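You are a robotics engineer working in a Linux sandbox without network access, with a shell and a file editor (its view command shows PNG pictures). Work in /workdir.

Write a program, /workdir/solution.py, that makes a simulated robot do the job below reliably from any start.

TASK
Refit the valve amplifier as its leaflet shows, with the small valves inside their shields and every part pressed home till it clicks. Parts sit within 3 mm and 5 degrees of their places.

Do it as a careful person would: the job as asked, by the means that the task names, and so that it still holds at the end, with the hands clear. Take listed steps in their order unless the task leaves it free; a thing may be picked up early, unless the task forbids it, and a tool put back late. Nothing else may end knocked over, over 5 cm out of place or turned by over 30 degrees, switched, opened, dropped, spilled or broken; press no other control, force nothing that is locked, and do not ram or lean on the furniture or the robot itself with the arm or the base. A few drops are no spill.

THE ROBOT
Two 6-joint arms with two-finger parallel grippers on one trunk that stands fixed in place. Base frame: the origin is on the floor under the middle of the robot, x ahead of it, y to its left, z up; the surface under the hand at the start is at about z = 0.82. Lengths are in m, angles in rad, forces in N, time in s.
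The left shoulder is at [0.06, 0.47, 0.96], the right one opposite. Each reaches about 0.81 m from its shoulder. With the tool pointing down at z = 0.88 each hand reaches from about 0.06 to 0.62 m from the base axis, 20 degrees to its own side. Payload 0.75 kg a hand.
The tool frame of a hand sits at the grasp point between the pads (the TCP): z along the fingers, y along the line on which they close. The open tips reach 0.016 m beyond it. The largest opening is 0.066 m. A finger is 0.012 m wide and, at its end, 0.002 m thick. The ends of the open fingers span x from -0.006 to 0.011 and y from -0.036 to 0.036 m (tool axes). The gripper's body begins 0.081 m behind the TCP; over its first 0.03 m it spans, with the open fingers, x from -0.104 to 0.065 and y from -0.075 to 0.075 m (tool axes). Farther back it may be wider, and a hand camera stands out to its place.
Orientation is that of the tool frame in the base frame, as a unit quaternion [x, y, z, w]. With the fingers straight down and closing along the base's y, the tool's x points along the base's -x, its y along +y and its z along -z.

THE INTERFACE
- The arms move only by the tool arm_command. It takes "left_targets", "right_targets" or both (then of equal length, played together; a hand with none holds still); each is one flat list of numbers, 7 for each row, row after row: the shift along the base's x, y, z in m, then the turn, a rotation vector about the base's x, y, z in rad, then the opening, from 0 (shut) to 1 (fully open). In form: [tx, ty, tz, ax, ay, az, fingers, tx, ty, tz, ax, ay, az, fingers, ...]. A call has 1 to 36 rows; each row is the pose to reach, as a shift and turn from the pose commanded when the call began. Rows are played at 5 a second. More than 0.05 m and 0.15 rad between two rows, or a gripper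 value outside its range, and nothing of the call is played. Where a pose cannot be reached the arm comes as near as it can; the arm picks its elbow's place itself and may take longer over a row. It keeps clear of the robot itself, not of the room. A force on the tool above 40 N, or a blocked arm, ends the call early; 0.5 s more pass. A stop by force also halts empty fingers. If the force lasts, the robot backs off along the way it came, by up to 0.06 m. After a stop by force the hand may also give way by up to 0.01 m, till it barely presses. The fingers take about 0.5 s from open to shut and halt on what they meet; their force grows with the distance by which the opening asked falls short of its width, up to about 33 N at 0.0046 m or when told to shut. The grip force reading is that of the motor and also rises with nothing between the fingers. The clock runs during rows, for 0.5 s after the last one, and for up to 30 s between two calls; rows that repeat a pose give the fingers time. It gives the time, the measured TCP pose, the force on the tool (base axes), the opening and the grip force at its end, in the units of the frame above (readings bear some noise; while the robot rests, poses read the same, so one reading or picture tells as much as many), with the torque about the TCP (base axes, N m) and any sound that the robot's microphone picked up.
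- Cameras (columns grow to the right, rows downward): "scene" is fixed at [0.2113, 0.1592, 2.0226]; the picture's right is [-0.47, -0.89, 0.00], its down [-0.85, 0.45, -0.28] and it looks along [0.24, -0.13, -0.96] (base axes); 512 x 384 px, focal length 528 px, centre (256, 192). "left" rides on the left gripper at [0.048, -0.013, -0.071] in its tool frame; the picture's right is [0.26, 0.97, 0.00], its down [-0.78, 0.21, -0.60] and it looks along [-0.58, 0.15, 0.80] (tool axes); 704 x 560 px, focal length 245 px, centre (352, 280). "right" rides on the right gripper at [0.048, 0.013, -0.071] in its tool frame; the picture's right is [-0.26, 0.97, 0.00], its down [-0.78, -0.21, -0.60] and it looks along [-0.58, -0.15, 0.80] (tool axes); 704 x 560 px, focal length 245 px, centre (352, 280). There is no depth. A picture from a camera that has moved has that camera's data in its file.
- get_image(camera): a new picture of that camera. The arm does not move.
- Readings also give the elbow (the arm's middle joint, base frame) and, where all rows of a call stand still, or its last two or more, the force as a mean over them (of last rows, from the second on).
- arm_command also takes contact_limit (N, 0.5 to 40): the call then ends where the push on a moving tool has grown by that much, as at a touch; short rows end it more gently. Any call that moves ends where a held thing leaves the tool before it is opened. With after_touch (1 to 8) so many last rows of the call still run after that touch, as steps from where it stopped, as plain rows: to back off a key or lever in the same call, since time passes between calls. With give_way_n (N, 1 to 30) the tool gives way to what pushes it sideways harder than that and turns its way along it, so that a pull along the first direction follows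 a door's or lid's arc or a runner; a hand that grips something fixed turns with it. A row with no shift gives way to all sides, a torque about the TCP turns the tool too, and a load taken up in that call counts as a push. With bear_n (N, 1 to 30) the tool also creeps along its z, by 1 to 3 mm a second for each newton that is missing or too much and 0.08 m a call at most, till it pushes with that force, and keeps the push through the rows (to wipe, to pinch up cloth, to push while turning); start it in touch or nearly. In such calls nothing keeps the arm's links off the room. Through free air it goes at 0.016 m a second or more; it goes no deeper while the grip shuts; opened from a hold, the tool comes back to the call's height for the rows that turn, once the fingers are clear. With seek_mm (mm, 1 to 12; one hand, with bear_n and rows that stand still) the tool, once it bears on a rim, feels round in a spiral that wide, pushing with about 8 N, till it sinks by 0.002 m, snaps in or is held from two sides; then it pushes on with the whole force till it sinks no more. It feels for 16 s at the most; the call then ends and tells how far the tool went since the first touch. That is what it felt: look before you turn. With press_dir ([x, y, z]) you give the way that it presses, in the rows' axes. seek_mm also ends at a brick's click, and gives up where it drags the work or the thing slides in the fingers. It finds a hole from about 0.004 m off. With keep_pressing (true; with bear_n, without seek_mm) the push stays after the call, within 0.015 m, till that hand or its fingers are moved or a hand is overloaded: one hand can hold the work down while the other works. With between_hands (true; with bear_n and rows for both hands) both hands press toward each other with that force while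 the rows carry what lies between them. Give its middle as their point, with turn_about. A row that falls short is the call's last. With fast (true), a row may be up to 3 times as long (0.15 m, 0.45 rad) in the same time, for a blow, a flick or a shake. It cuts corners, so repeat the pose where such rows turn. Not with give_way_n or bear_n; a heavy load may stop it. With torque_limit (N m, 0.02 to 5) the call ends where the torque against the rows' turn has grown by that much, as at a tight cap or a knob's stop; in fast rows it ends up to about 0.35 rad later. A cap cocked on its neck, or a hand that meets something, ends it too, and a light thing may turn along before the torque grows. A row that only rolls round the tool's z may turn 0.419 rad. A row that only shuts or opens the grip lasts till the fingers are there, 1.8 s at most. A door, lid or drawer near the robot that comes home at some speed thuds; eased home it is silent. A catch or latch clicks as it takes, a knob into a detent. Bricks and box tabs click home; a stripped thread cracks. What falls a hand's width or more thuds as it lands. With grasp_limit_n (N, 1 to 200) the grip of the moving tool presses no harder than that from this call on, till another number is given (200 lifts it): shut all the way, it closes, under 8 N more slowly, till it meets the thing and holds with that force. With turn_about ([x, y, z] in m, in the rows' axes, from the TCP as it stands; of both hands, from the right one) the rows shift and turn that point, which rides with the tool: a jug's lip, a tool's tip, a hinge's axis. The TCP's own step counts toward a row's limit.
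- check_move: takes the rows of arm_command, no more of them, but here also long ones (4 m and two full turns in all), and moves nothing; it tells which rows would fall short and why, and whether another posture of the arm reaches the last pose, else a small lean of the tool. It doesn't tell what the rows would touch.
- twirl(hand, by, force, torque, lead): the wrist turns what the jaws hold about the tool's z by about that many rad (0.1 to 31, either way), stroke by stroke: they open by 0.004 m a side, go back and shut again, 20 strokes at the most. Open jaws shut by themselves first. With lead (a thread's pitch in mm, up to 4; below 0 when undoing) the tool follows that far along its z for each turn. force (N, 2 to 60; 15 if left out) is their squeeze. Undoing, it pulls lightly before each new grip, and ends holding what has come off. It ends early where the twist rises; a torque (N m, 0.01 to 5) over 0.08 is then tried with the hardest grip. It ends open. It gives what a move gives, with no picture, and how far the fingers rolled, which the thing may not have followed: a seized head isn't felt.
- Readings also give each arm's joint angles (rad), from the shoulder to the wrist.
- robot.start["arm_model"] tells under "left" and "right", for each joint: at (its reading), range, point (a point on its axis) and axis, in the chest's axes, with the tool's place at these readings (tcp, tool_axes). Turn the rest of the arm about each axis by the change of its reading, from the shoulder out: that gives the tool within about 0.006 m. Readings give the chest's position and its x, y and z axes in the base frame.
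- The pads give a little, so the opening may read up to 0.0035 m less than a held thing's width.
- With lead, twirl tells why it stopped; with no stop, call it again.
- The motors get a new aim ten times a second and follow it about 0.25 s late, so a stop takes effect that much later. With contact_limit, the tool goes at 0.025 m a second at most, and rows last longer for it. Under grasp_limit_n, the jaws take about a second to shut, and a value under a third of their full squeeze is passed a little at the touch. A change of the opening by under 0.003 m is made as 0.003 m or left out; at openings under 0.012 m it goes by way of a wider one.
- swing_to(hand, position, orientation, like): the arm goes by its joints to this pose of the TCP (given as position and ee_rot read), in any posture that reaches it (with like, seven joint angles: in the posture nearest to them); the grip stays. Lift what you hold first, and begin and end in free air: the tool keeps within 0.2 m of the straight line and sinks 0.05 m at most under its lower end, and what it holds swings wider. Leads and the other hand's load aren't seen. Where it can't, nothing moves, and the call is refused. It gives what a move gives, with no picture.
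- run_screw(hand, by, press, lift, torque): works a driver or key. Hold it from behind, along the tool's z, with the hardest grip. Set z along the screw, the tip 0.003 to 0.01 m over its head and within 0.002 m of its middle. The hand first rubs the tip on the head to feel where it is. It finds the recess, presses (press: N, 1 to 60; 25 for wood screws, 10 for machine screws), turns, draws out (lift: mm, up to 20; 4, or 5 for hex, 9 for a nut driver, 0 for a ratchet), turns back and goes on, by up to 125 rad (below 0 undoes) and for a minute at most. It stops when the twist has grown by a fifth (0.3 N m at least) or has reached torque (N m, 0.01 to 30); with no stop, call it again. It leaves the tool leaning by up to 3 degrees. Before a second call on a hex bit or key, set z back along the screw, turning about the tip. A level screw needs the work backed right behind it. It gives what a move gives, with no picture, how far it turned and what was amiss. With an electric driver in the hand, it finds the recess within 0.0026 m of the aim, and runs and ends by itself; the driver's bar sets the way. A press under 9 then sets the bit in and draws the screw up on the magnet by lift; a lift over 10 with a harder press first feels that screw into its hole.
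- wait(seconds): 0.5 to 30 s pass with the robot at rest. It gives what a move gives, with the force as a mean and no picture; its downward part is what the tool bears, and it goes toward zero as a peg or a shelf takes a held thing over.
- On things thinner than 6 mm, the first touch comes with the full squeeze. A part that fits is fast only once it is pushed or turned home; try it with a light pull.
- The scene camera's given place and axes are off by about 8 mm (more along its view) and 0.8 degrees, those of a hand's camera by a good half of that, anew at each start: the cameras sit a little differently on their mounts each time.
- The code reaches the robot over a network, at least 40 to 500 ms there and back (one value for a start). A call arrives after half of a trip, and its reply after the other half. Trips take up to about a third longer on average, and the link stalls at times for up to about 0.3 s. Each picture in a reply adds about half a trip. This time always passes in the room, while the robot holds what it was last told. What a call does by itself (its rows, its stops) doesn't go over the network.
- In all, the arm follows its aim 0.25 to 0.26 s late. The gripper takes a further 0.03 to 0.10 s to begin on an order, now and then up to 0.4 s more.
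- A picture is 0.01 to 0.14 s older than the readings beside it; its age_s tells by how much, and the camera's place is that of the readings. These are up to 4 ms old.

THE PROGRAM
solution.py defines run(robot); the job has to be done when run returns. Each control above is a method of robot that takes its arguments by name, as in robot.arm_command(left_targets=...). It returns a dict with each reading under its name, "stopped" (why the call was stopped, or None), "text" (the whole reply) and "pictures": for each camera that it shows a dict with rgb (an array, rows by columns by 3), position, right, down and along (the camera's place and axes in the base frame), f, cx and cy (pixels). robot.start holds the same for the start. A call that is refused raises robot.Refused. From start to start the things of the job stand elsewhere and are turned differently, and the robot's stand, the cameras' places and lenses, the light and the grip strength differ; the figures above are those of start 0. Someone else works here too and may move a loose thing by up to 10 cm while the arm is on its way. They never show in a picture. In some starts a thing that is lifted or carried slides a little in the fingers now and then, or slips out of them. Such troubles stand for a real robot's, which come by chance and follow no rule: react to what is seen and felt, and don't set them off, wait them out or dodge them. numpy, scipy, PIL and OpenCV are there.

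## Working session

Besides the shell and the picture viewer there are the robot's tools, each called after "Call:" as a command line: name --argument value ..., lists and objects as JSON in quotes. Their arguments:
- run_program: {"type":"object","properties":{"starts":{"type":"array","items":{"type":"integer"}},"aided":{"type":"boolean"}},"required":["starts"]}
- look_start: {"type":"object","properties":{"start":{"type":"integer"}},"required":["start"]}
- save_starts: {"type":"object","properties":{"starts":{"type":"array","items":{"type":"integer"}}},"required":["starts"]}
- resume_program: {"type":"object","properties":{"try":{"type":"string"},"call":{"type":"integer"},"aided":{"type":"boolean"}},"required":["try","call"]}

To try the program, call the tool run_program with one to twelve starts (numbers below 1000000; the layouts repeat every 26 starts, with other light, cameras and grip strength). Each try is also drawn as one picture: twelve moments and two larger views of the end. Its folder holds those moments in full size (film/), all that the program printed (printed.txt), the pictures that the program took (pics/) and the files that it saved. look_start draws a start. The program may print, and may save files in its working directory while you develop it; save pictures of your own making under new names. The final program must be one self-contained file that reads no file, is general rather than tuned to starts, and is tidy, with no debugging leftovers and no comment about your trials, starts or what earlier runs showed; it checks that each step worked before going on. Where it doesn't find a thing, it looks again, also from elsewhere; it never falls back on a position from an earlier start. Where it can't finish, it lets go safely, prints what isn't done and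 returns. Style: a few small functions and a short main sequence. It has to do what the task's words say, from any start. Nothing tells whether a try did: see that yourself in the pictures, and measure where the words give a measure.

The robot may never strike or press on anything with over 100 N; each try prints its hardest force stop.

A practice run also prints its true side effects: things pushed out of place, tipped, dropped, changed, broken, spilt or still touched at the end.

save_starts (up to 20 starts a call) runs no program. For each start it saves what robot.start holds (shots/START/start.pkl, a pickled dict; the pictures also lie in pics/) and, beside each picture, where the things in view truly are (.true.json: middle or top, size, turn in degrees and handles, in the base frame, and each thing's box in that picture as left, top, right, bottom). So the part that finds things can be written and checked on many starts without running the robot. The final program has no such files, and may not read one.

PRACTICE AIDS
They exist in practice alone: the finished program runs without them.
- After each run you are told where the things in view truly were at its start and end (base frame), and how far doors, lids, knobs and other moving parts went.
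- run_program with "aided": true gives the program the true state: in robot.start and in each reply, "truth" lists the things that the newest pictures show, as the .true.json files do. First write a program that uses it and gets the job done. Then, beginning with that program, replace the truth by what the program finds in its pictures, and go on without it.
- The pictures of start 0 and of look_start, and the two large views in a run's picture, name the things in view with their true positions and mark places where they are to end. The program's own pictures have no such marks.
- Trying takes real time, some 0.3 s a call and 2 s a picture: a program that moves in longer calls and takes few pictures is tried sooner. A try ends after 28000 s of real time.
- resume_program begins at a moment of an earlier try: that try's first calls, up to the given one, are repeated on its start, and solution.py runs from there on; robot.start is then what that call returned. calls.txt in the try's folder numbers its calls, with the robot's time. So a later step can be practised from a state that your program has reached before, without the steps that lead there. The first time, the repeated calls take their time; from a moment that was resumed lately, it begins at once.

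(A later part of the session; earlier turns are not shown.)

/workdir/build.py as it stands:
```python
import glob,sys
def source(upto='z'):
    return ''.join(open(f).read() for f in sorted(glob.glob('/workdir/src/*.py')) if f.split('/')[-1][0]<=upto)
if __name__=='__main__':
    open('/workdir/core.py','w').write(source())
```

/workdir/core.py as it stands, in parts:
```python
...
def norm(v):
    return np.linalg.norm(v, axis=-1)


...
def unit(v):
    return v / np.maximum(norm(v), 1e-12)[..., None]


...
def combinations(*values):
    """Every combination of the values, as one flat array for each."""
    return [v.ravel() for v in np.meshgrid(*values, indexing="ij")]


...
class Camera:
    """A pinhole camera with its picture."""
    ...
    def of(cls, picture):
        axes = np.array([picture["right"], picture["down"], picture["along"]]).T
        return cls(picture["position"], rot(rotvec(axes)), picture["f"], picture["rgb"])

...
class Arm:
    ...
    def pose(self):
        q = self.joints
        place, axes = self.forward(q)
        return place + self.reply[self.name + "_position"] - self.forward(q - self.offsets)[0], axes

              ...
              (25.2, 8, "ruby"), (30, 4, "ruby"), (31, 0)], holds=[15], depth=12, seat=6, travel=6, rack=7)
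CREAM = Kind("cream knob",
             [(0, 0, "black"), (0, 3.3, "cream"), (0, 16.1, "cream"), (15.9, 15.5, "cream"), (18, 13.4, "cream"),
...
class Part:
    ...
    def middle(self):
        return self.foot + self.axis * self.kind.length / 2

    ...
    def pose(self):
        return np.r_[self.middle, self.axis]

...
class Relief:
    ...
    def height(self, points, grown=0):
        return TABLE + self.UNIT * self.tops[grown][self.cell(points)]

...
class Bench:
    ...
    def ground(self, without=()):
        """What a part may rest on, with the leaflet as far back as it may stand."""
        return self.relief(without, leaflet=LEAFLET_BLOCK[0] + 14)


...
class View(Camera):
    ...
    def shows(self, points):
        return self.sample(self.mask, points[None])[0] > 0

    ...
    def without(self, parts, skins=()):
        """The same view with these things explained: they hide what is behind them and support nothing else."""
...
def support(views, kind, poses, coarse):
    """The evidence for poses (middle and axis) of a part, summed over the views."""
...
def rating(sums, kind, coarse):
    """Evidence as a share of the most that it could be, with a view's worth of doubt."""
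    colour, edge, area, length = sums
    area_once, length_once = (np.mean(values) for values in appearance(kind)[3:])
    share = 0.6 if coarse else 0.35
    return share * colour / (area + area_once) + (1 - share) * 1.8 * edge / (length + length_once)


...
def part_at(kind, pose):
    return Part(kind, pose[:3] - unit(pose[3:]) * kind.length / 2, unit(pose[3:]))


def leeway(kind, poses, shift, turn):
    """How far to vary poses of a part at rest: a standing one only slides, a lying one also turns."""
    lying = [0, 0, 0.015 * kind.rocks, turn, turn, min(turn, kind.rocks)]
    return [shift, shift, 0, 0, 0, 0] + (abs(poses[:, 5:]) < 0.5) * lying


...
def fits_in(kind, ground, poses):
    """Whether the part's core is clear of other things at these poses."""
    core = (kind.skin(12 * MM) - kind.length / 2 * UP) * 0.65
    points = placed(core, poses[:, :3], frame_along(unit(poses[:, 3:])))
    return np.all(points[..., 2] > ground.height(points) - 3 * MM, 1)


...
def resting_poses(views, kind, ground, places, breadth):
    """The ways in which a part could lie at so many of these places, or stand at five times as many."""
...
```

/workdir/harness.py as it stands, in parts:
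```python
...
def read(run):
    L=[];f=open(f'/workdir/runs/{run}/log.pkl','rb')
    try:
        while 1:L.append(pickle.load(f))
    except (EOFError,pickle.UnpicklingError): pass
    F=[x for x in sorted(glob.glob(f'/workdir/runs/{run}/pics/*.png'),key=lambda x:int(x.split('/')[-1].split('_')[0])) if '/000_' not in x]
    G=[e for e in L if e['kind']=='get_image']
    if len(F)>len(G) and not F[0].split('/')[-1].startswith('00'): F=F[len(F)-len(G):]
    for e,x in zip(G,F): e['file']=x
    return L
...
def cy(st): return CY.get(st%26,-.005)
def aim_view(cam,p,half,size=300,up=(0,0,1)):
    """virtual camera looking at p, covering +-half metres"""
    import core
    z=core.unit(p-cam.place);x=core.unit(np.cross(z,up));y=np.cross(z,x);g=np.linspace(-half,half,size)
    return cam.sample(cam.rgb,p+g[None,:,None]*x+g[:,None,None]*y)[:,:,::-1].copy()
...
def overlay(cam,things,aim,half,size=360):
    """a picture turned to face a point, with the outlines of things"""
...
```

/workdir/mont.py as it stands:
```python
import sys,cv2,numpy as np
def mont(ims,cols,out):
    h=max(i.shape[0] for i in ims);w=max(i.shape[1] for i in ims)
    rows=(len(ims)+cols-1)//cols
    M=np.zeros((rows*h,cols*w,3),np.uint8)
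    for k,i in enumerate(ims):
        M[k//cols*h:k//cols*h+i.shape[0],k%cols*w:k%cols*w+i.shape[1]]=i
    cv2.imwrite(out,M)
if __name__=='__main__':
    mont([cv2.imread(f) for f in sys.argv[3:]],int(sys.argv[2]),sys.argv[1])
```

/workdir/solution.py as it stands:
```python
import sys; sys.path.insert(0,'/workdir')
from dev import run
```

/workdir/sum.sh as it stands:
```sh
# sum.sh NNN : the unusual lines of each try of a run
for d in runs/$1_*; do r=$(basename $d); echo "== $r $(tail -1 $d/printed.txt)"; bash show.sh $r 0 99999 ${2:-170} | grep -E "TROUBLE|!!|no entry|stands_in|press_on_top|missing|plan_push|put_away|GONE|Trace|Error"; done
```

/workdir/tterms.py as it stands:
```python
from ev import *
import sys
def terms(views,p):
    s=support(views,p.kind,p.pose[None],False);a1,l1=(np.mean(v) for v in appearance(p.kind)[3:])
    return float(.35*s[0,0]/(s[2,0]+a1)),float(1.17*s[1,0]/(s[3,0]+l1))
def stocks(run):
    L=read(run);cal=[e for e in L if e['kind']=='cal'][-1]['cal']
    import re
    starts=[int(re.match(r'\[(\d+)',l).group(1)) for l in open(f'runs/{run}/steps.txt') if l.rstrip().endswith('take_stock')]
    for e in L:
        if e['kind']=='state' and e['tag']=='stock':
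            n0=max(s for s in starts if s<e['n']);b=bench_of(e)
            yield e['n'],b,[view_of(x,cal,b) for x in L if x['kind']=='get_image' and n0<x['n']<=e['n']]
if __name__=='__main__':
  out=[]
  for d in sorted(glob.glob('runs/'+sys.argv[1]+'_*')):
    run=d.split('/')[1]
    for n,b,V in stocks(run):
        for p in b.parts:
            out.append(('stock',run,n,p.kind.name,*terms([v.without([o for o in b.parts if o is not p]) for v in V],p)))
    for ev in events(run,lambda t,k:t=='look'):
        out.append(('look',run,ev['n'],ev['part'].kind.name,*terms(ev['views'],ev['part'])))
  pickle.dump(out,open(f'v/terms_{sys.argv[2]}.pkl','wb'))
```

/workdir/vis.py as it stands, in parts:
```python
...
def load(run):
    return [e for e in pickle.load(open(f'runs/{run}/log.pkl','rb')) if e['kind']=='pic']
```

```bash
cd /workdir && cat > tmiss.py <<'E'
from tterms import *
from mont import mont
run='027_start109';L=read(run);last=None
for e in L:
    for t in (isinstance(e.get('r'),dict) and e['r'].get('truth')) or []:
        if t['name']=='cream knob' and 'centre' in t:
            s=(tuple(np.round((np.array(t['centre'])-[.58,-.005,.82])*1000)),t['tilt'])
            if s!=last and e['n']<460: print(e['n'],[int(x) for x in s[0]],s[1],end='; ')
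            last=s
n,b,V=next(stocks(run));p=b.parts.pop();kind=CREAM
for W in (V[:16],V[:27],V):
    W=[v.without(b.parts) for v in W];q,s=fit(W,kind,p.pose[None],leeway(kind,p.pose[None],.002,.1));g=b.ground()
    print('\n',len(W),s,terms(W,part_at(kind,q)),fits_in(kind,g,q[None]),rating(support(W,kind,q[None],True),kind,False))
    places = b.room[:2] + np.array(combinations(np.arange(-0.31, 0.14, 0.005), np.arange(-0.6, 0.6, 0.005))).T
    P=resting_poses(W,kind,g,places[g.height(places)<BOARD+MM],4000);near=(norm(P[:,:3]-q[:3])<.006)&(abs(P[:,3:]@unit(q[3:]))>.9);print(near.sum(),fits_in(kind,g,P[near]).sum())
W=sorted([v for v in V if v.shows(p.middle[None])[0]],key=lambda v:norm(v.place-p.middle))[:8]
print([(V.index(v),round(float(norm(v.place-p.middle)),2)) for v in W])
mont([overlay(v,[p],p.middle,.04,300) for v in W],4,'v/m.jpg')
E
python tmiss.py
```

```text
1 [-87, -156, 17] 140; 140 [-85, -157, 9] 180; 
 16 0.13143693496079553 (0.010787007069986506, 0.12064992789080901) [ True] [0.09]
24 24

 27 0.12672392260928056 (0.003228634642325505, 0.12349528796695503) [ True] [0.09]
27 27

 38 0.16111477181405315 (0.003968179687014629, 0.1571465921270385) [ True] [0.12]
18 18
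[(35, 0.21), (9, 0.22), (34, 0.25), (25, 0.29), (8, 0.3), (15, 0.31), (33, 0.32), (12, 0.33)]
```

View /workdir/v/m.jpg

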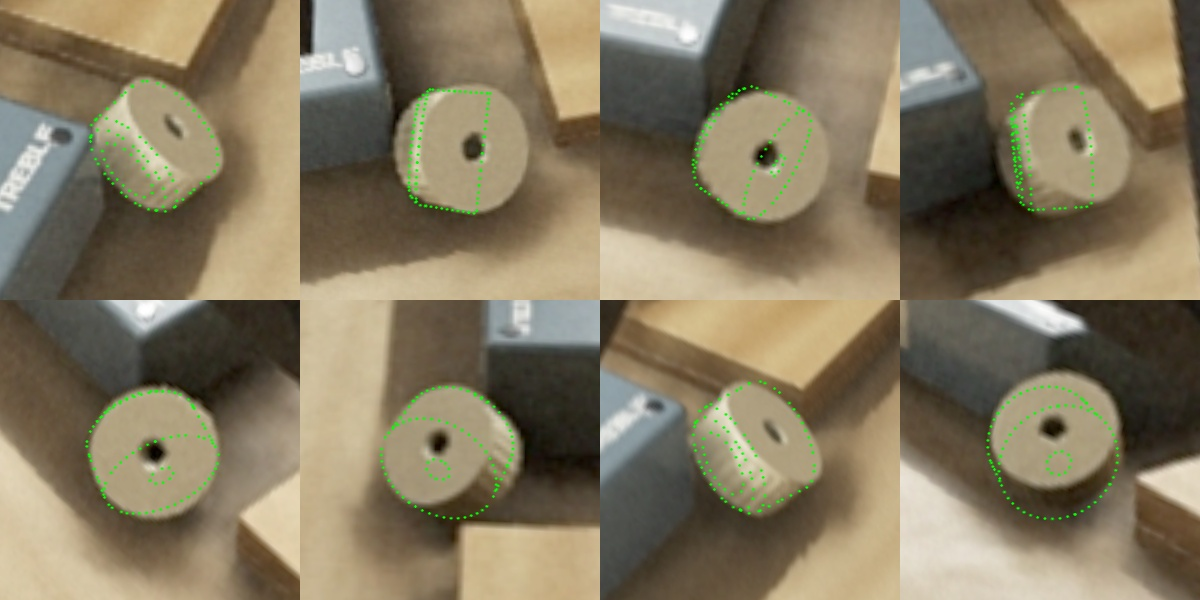

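```bash
cd /workdir && python build.py && cp core.py solution.py && cp -r src v/src_028 && python -c "import solution" && grep -n -E "open\(|pickle|truth|import |/workdir" solution.py; wc -l solution.py
```

```text
9:import copy
10:import functools
11:import itertools
13:import cv2
14:import numpy as np
15:from scipy.ndimage import map_coordinates, maximum_filter, minimum_filter
16:from scipy.optimize import least_squares
17:from scipy.spatial.transform import Rotation
2038 solution.py
```

Call:
run_program --starts '[120,121,122,123,124,125]'

```text
start 120: the program ran to its end; ended at 1293 s after 589 calls; force stops 0; side effects: none; picture: runs/028_start120/film.png
truly, at the start (base frame, m): red-based valve middle [0.601, 0.34, 0.878], turned -100.0 degrees; blue capacitor middle [0.589, 0.269, 0.861], turned -100.0 degrees; black-based valve middle [0.577, 0.198, 0.872], turned -100.0 degrees; black-based valve middle [0.52, 0.208, 0.872], turned -100.0 degrees; small valve middle [0.544, 0.35, 0.858], turned -100.0 degrees; small valve middle [0.532, 0.279, 0.858], turned -100.0 degrees; valve shield middle [0.587, -0.212, 0.87], turned -80.0 degrees; valve shield middle [0.599, -0.283, 0.87], turned -80.0 degrees; red pilot jewel middle [0.611, -0.354, 0.846], turned -80.0 degrees; cream knob middle [0.525, -0.24, 0.847], turned 154.0 degrees; brown knob middle [0.539, -0.319, 0.847], turned 43.0 degrees; brown knob middle [0.559, -0.387, 0.847], turned -113.0 degrees; padded envelope middle [0.35, -0.81, 0.827], turned -88.0 degrees; thank-you card middle [0.58, -0.71, 0.82], turned -90.0 degrees; valve board middle [0.56, 0.274, 0.829], turned -100.0 degrees; thank-you card middle [0.665, -0.73, 0.82], turned -85.0 degrees
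truly, at the end (base frame, m): red-based valve middle [0.628, 0.019, 0.914], turned -50.0 degrees; blue capacitor middle [0.627, -0.047, 0.897], turned 61.0 degrees; black-based valve middle [0.572, -0.097, 0.907], turned -139.0 degrees; black-based valve middle [0.572, -0.027, 0.907], turned 151.0 degrees; valve shield middle [0.572, 0.043, 0.895], turned -62.0 degrees; valve shield middle [0.572, 0.103, 0.895], turned -58.0 degrees; red pilot jewel middle [0.522, 0.103, 0.882], turned -120.0 degrees; cream knob middle [0.523, 0.043, 0.874], turned -156.0 degrees; brown knob middle [0.522, -0.027, 0.874], turned 14.0 degrees; brown knob middle [0.522, -0.097, 0.874], turned -123.0 degrees; postal scale tare button middle [0.525, 0.48, 0.849], slid to -0.0 (shut 0.0, open 0.003); padded envelope middle [0.35, -0.81, 0.827], turned -88.0 degrees; knob board middle [0.57, -0.288, 0.829], turned -80.0 degrees; thank-you card middle [0.58, -0.71, 0.82], turned -90.0 degrees; valve board middle [0.559, 0.274, 0.829], turned -99.0 degrees; plastic card middle [0.65, -0.59, 0.82], turned -90.0 degrees
truly, parts that move: postal scale tare button slides from 0 (shut) to 3 (open) mm: -0 at the start, -0 to -0 on the way, -0 at the end; postal scale power switch turns from -10 (shut) to 10 (open) degrees: -10 at the start, -10 to -10 on the way, -10 at the end; barcode scanner power switch turns from -10 (shut) to 10 (open) degrees: -10 at the start, -10 to -10 on the way, -10 at the end; impulse sealer arm turns from -48 (shut) to 0 (open) degrees: -48 at the start, -48 to -48 on the way, -48 at the end; impulse sealer timer dial turns from 0 (shut) to 120 (open) degrees: 0 at the start, 0 to 0 on the way, 0 at the end

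start 121: the program ran to its end; ended at 1450 s after 589 calls; force stops 0; side effects: none; picture: runs/028_start121/film.png
truly, at the start (base frame, m): red-based valve middle [0.572, 0.27, 0.878], turned -95.0 degrees; blue capacitor middle [0.566, 0.199, 0.861], turned -95.0 degrees; black-based valve middle [0.56, 0.127, 0.872], turned -95.0 degrees; black-based valve middle [0.502, 0.132, 0.872], turned -95.0 degrees; small valve middle [0.514, 0.275, 0.858], turned -95.0 degrees; small valve middle [0.508, 0.203, 0.858], turned -95.0 degrees; valve shield middle [0.62, -0.324, 0.87], turned -86.0 degrees; valve shield middle [0.636, -0.476, 0.852], turned -122.0 degrees; red pilot jewel middle [0.513, -0.368, 0.83], turned -179.0 degrees; cream knob middle [0.551, -0.307, 0.847], turned 50.0 degrees; brown knob middle [0.568, -0.4, 0.847], turned -86.0 degrees; brown knob middle [0.552, -0.455, 0.847], turned -146.0 degrees; amplifier chassis middle [0.58, -0.105, 0.864], turned -90.0 degrees; postal scale tare button middle [0.525, 0.38, 0.849], slid to -0.0 (shut 0.0, open 0.003); postal scale middle [0.65, 0.46, 0.843], turned -90.0 degrees; knob board middle [0.597, -0.398, 0.829], turned -86.0 degrees
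truly, at the end (base frame, m): red-based valve middle [0.627, -0.08, 0.914], turned 71.0 degrees; blue capacitor middle [0.627, -0.147, 0.897], turned 96.0 degrees; black-based valve middle [0.572, -0.197, 0.907], turned -44.0 degrees; black-based valve middle [0.572, -0.127, 0.907], turned -135.0 degrees; valve shield middle [0.572, 0.003, 0.895], turned -96.0 degrees; valve shield middle [0.572, -0.057, 0.895], turned -179.0 degrees; red pilot jewel middle [0.522, 0.003, 0.882], turned -72.0 degrees; cream knob middle [0.523, -0.057, 0.874], turned 51.0 degrees; brown knob middle [0.522, -0.127, 0.874], turned -105.0 degrees; brown knob middle [0.522, -0.197, 0.874], turned -153.0 degrees; postal scale tare button middle [0.525, 0.38, 0.849], slid to -0.0 (shut 0.0, open 0.003); knob board middle [0.597, -0.397, 0.829], turned -86.0 degrees; postal scale middle [0.65, 0.46, 0.843], turned -90.0 degrees
truly, parts that move: postal scale tare button slides from 0 (shut) to 3 (open) mm: -0 at the start, -0 to -0 on the way, -0 at the end; barcode scanner power switch turns from -10 (shut) to 10 (open) degrees: -10 at the start, -10 to -10 on the way, -10 at the end; postal scale power switch turns from -10 (shut) to 10 (open) degrees: -10 at the start, -10 to -10 on the way, -10 at the end; impulse sealer timer dial turns from 0 (shut) to 120 (open) degrees: 0 at the start, 0 to 0 on the way, 0 at the end; impulse sealer arm turns from -48 (shut) to 0 (open) degrees: -48 at the start, -48 to -48 on the way, -48 at the end

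start 122: the program ran to its end; ended at 1598 s after 667 calls; force stops 0; side effects: none; picture: runs/028_start122/film.png
truly, at the start (base frame, m): red-based valve middle [0.595, 0.343, 0.878], turned -88.0 degrees; blue capacitor middle [0.597, 0.271, 0.861], turned -88.0 degrees; black-based valve middle [0.599, 0.199, 0.872], turned -88.0 degrees; black-based valve middle [0.541, 0.197, 0.872], turned -88.0 degrees; small valve middle [0.516, 0.386, 0.83], turned -5.0 degrees; small valve middle [0.539, 0.269, 0.858], turned -88.0 degrees; valve shield middle [0.556, -0.307, 0.852], turned -118.0 degrees; valve shield middle [0.649, -0.209, 0.852], turned -179.0 degrees; red pilot jewel middle [0.605, -0.403, 0.829], turned -164.0 degrees; cream knob middle [0.578, -0.213, 0.847], turned -90.0 degrees; brown knob middle [0.649, -0.361, 0.847], turned -144.0 degrees; brown knob middle [0.578, -0.357, 0.847], turned -90.0 degrees; padded envelope middle [0.35, -0.81, 0.827], turned -88.0 degrees; postal scale power switch middle [0.524, 0.645, 0.851], turned to -10.0 degrees (shut -10.0, open 10.0); thank-you card middle [0.58, -0.71, 0.82], turned -90.0 degrees; parcel middle [0.31, -1.05, 0.845], turned -100.0 degrees
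truly, at the end (base frame, m): red-based valve middle [0.627, 0.02, 0.914], turned -38.0 degrees; blue capacitor middle [0.627, -0.047, 0.897], turned 79.0 degrees; black-based valve middle [0.572, -0.096, 0.907], turned 88.0 degrees; black-based valve middle [0.573, -0.028, 0.908], turned -79.0 degrees; valve shield middle [0.572, 0.103, 0.895], turned -145.0 degrees; valve shield middle [0.572, 0.043, 0.895], turned -165.0 degrees; red pilot jewel middle [0.522, 0.103, 0.882], turned 165.0 degrees; cream knob middle [0.523, 0.043, 0.874], turned -150.0 degrees; brown knob middle [0.522, -0.097, 0.874], turned -113.0 degrees; brown knob middle [0.522, -0.027, 0.874], turned -69.0 degrees; postal scale tare button middle [0.525, 0.48, 0.849], slid to -0.0 (shut 0.0, open 0.003); postal scale power switch middle [0.524, 0.645, 0.851], turned to -10.0 degrees (shut -10.0, open 10.0); padded envelope middle [0.35, -0.81, 0.827], turned -88.0 degrees; thank-you card middle [0.58, -0.71, 0.82], turned -90.0 degrees; postal scale middle [0.65, 0.56, 0.843], turned -90.0 degrees
truly, parts that move: postal scale power switch turns from -10 (shut) to 10 (open) degrees: -10 at the start, -10 to -10 on the way, -10 at the end; postal scale tare button slides from 0 (shut) to 3 (open) mm: -0 at the start, -0 to -0 on the way, -0 at the end; barcode scanner power switch turns from -10 (shut) to 10 (open) degrees: -10 at the start, -10 to -10 on the way, -10 at the end; impulse sealer arm turns from -48 (shut) to 0 (open) degrees: -48 at the start, -48 to -48 on the way, -48 at the end; tape gun tape roll turns from 0 (shut) to 360 (open) degrees: 0 at the start, 0 to 0 on the way, 0 at the end; impulse sealer timer dial turns from 0 (shut) to 120 (open) degrees: 0 at the start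, 0 to 0 on the way, 0 at the end

start 123: the program ran to its end; ended at 1386 s after 617 calls; force stops 0; side effects: none; picture: runs/028_start123/film.png
truly, at the start (base frame, m): red-based valve middle [0.591, 0.394, 0.878], turned -87.0 degrees; blue capacitor middle [0.594, 0.322, 0.861], turned -87.0 degrees; black-based valve middle [0.598, 0.25, 0.872], turned -87.0 degrees; black-based valve middle [0.448, 0.214, 0.835], turned 94.0 degrees; small valve middle [0.533, 0.391, 0.858], turned -87.0 degrees; small valve middle [0.537, 0.319, 0.858], turned -87.0 degrees; valve shield middle [0.632, -0.169, 0.87], turned -94.0 degrees; valve shield middle [0.627, -0.241, 0.87], turned -94.0 degrees; red pilot jewel middle [0.622, -0.313, 0.846], turned -94.0 degrees; cream knob middle [0.559, -0.159, 0.847], turned 51.0 degrees; brown knob middle [0.558, -0.267, 0.847], turned 113.0 degrees; padded envelope middle [0.35, -0.76, 0.827], turned -88.0 degrees; thank-you card middle [0.58, -0.66, 0.82], turned -90.0 degrees; parcel middle [0.31, -1.0, 0.845], turned -100.0 degrees; thank-you card middle [0.665, -0.68, 0.82], turned -85.0 degrees; plastic card middle [0.65, -0.54, 0.82], turned -90.0 degrees
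truly, at the end (base frame, m): red-based valve middle [0.627, 0.07, 0.914], turned -137.0 degrees; blue capacitor middle [0.627, 0.003, 0.897], turned 0.0 degrees; black-based valve middle [0.572, 0.023, 0.907], turned -127.0 degrees; black-based valve middle [0.572, -0.047, 0.907], turned -120.0 degrees; small valve middle [0.572, 0.153, 0.893], turned -98.0 degrees; valve shield middle [0.572, 0.093, 0.895], turned -76.0 degrees; valve shield middle [0.572, 0.153, 0.895], turned -60.0 degrees; red pilot jewel middle [0.522, 0.153, 0.882], turned -151.0 degrees; cream knob middle [0.523, 0.093, 0.874], turned 92.0 degrees; brown knob middle [0.522, 0.023, 0.874], turned -157.0 degrees; brown knob middle [0.522, -0.047, 0.874], turned -94.0 degrees; padded envelope middle [0.35, -0.76, 0.827], turned -88.0 degrees; valve board middle [0.564, 0.321, 0.829], turned -87.0 degrees; thank-you card middle [0.58, -0.66, 0.82], turned -90.0 degrees; postal scale middle [0.65, 0.61, 0.843], turned -90.0 degrees; plastic card middle [0.65, -0.54, 0.82], turned -90.0 degrees
truly, parts that move: barcode scanner power switch turns from -10 (shut) to 10 (open) degrees: -10 at the start, -10 to -10 on the way, -10 at the end; impulse sealer arm turns from -48 (shut) to 0 (open) degrees: -48 at the start, -48 to -48 on the way, -48 at the end; postal scale tare button slides from 0 (shut) to 3 (open) mm: -0 at the start, -0 to -0 on the way, -0 at the end; postal scale power switch turns from -10 (shut) to 10 (open) degrees: -10 at the start, -10 to -10 on the way, -10 at the end; impulse sealer timer dial turns from 0 (shut) to 120 (open) degrees: 0 at the start, 0 to 0 on the way, 0 at the end; tape gun tape roll turns from 0 (shut) to 360 (open) degrees: 0 at the start, 0 to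 0 on the way, 0 at the end

start 124: the program ran to its end; ended at 1370 s after 586 calls; force stops 0; side effects: none; picture: runs/028_start124/film.png
truly, at the start (base frame, m): red-based valve middle [0.595, 0.349, 0.878], turned -100.0 degrees; blue capacitor middle [0.583, 0.278, 0.861], turned -100.0 degrees; black-based valve middle [0.571, 0.207, 0.872], turned -100.0 degrees; black-based valve middle [0.514, 0.216, 0.872], turned -100.0 degrees; small valve middle [0.538, 0.358, 0.858], turned -100.0 degrees; small valve middle [0.526, 0.287, 0.858], turned -100.0 degrees; valve shield middle [0.631, -0.25, 0.87], turned -95.0 degrees; valve shield middle [0.615, -0.343, 0.852], turned 30.0 degrees; red pilot jewel middle [0.573, -0.438, 0.829], turned 67.0 degrees; cream knob middle [0.573, -0.245, 0.847], turned -95.0 degrees; brown knob middle [0.561, -0.331, 0.847], turned 108.0 degrees; brown knob middle [0.542, -0.375, 0.847], turned -159.0 degrees; padded envelope middle [0.35, -0.81, 0.827], turned -88.0 degrees; postal scale power switch middle [0.525, 0.645, 0.851], turned to -10.0 degrees (shut -10.0, open 10.0); thank-you card middle [0.58, -0.71, 0.82], turned -90.0 degrees; parcel middle [0.31, -1.05, 0.845], turned -100.0 degrees
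truly, at the end (base frame, m): red-based valve middle [0.628, 0.019, 0.914], turned -50.0 degrees; blue capacitor middle [0.627, -0.047, 0.897], turned 61.0 degrees; black-based valve middle [0.573, -0.098, 0.907], turned -139.0 degrees; black-based valve middle [0.572, -0.027, 0.907], turned 151.0 degrees; small valve middle [0.572, 0.103, 0.893], turned -139.0 degrees; valve shield middle [0.572, 0.103, 0.895], turned -77.0 degrees; valve shield middle [0.572, 0.043, 0.895], turned 127.0 degrees; red pilot jewel middle [0.522, 0.103, 0.882], turned -149.0 degrees; cream knob middle [0.523, 0.043, 0.874], turned -45.0 degrees; brown knob middle [0.522, -0.027, 0.874], turned 99.0 degrees; brown knob middle [0.522, -0.097, 0.874], turned -160.0 degrees; padded envelope middle [0.35, -0.81, 0.827], turned -88.0 degrees; valve board middle [0.553, 0.283, 0.829], turned -99.0 degrees; knob board middle [0.595, -0.319, 0.829], turned -95.0 degrees; postal scale middle [0.65, 0.56, 0.843], turned -90.0 degrees; thank-you card middle [0.58, -0.71, 0.82], turned -90.0 degrees
truly, parts that move: postal scale power switch turns from -10 (shut) to 10 (open) degrees: -10 at the start, -10 to -10 on the way, -10 at the end; barcode scanner power switch turns from -10 (shut) to 10 (open) degrees: -10 at the start, -10 to -10 on the way, -10 at the end; impulse sealer arm turns from -48 (shut) to 0 (open) degrees: -48 at the start, -48 to -48 on the way, -48 at the end; postal scale tare button slides from 0 (shut) to 3 (open) mm: -0 at the start, -0 to -0 on the way, -0 at the end; impulse sealer timer dial turns from 0 (shut) to 120 (open) degrees: 0 at the start, 0 to 0 on the way, 0 at the end

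start 125: the program ran to its end; ended at 1329 s after 591 calls; force stops 0; side effects: none; picture: runs/028_start125/film.png
truly, at the start (base frame, m): red-based valve middle [0.564, 0.346, 0.878], turned -91.0 degrees; blue capacitor middle [0.562, 0.274, 0.861], turned -91.0 degrees; black-based valve middle [0.56, 0.202, 0.872], turned -91.0 degrees; black-based valve middle [0.502, 0.204, 0.872], turned -91.0 degrees; small valve middle [0.506, 0.348, 0.858], turned -91.0 degrees; small valve middle [0.504, 0.276, 0.858], turned -91.0 degrees; valve shield middle [0.657, -0.192, 0.852], turned 27.0 degrees; valve shield middle [0.644, -0.319, 0.852], turned 123.0 degrees; red pilot jewel middle [0.575, -0.405, 0.829], turned 87.0 degrees; cream knob middle [0.594, -0.233, 0.847], turned -70.0 degrees; brown knob middle [0.566, -0.319, 0.847], turned 100.0 degrees; brown knob middle [0.578, -0.357, 0.847], turned -90.0 degrees; padded envelope middle [0.35, -0.81, 0.827], turned -88.0 degrees; thank-you card middle [0.58, -0.71, 0.82], turned -90.0 degrees; postal scale power switch middle [0.525, 0.645, 0.851], turned to -10.0 degrees (shut -10.0, open 10.0); thank-you card middle [0.665, -0.73, 0.82], turned -85.0 degrees
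truly, at the end (base frame, m): red-based valve middle [0.628, 0.019, 0.914], turned -42.0 degrees; blue capacitor middle [0.627, -0.047, 0.897], turned 60.0 degrees; black-based valve middle [0.572, -0.097, 0.907], turned -141.0 degrees; black-based valve middle [0.572, -0.027, 0.907], turned -151.0 degrees; small valve middle [0.572, 0.103, 0.893], turned -131.0 degrees; valve shield middle [0.572, 0.043, 0.895], turned -45.0 degrees; valve shield middle [0.572, 0.103, 0.895], turned -135.0 degrees; red pilot jewel middle [0.522, 0.103, 0.882], turned -150.0 degrees; cream knob middle [0.523, 0.043, 0.874], turned -20.0 degrees; brown knob middle [0.522, -0.097, 0.874], turned 99.0 degrees; brown knob middle [0.522, -0.027, 0.874], turned -140.0 degrees; postal scale tare button middle [0.525, 0.48, 0.849], slid to -0.0 (shut 0.0, open 0.003); postal scale power switch middle [0.525, 0.645, 0.851], turned to -10.0 degrees (shut -10.0, open 10.0); padded envelope middle [0.35, -0.81, 0.827], turned -88.0 degrees; valve board middle [0.533, 0.276, 0.829], turned -92.0 degrees; thank-you card middle [0.58, -0.71, 0.82], turned -90.0 degrees
truly, parts that move: postal scale power switch turns from -10 (shut) to 10 (open) degrees: -10 at the start, -10 to -10 on the way, -10 at the end; postal scale tare button slides from 0 (shut) to 3 (open) mm: -0 at the start, -0 to -0 on the way, -0 at the end; barcode scanner power switch turns from -10 (shut) to 10 (open) degrees: -10 at the start, -10 to -10 on the way, -10 at the end; impulse sealer timer dial turns from 0 (shut) to 120 (open) degrees: 0 at the start, 0 to 0 on the way, 0 at the end; tape gun tape roll turns from 0 (shut) to 360 (open) degrees: 0 at the start, 0 to 0 on the way, 0 at the end; impulse sealer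 arm turns from -48 (shut) to 0 (open) degrees: -48 at the start, -48 to -48 on the way, -48 at the end
```

```bash
cd /workdir && cat > tfinal.py <<'E'
from harness import *
import core,sys
from mont import mont
ims=[]
for d in sorted(glob.glob(f'runs/{sys.argv[1]}_*')):
    st=int(d.split('start')[1]);F=sorted(glob.glob(d+'/pics/*.png'),key=lambda x:int(x.split('/')[-1].split('_')[0]))[-6:]
    C=[core.Camera.of(dict(json.load(open(f[:-3]+'json')),rgb=cv2.imread(f)[:,:,::-1].copy())) for f in F]
    top=np.array([.572,cy(st)+.078,.926]);mid=np.array([.575,cy(st),.885])
    c=max(C,key=lambda c:core.unit(c.place-top)[2]-core.norm(c.place-top)*3);w=max(C,key=lambda c:core.unit(mid-c.place)@c.axes[:,2])
    for im in(aim_view(w,mid,.15,330,(1,0,0)),aim_view(c,top,.065,330,(1,0,0))):
        cv2.putText(im,str(st),(5,20),0,.6,(0,255,255),2);ims.append(im)
    print(st,open(d+'/printed.txt').read().strip())
mont(ims,4,'v/m.jpg')
E
python tfinal.py 028 || cat $(ls runs/028_start120/pics/*.json | tail -1)
```

```text
120 
121 
122 
123 
124 
125 
```

View /workdir/v/m.jpg

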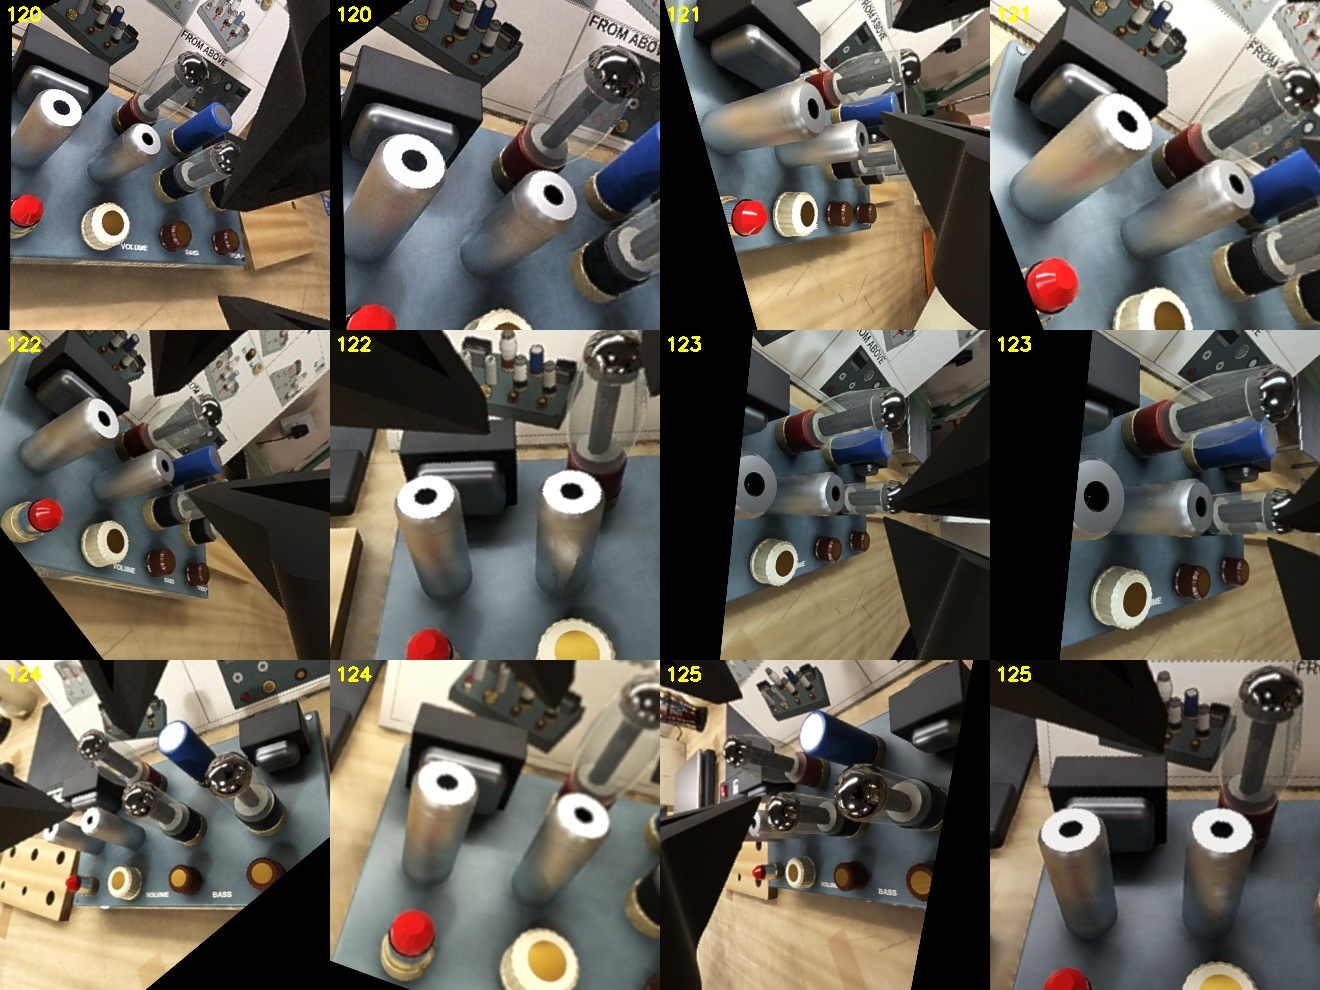

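```bash
cd /workdir && cmp core.py solution.py && echo same && wc -l solution.py && md5sum solution.py && ls
```

```text
same
2038 solution.py
0a1dab45e613de31c352e7c839c256bb  solution.py
__pycache__
aims.py
am.py
ba1.py
build.py
core.py
data.py
dev.py
e1.py
e2.py
e3.py
e4.py
edit.py
em.py
ev.py
exp.py
fitall.py
harness.py
kin.py
lint.py
lst.py
mont.py
pics
recal.py
rp.py
runs
shots
show.sh
solution.py
src
src_old
start0
stub.py
sum.sh
t.py
t2.py
t3.py
tacc.py
tcal.py
tedge.py
tend.py
tentry.py
tfinal.py
tfit.py
tfit2.py
tflip.py
theld.py
tknob.py
tknob2.py
tleaf.py
tmiss.py
tmoved.py
tplan.py
trank.py
trank2.py
tred.py
treg.py
tsearch.py
tshape.py
tterms.py
tview.py
tview2.py
tway.py
tway2.py
v
vis.py
```

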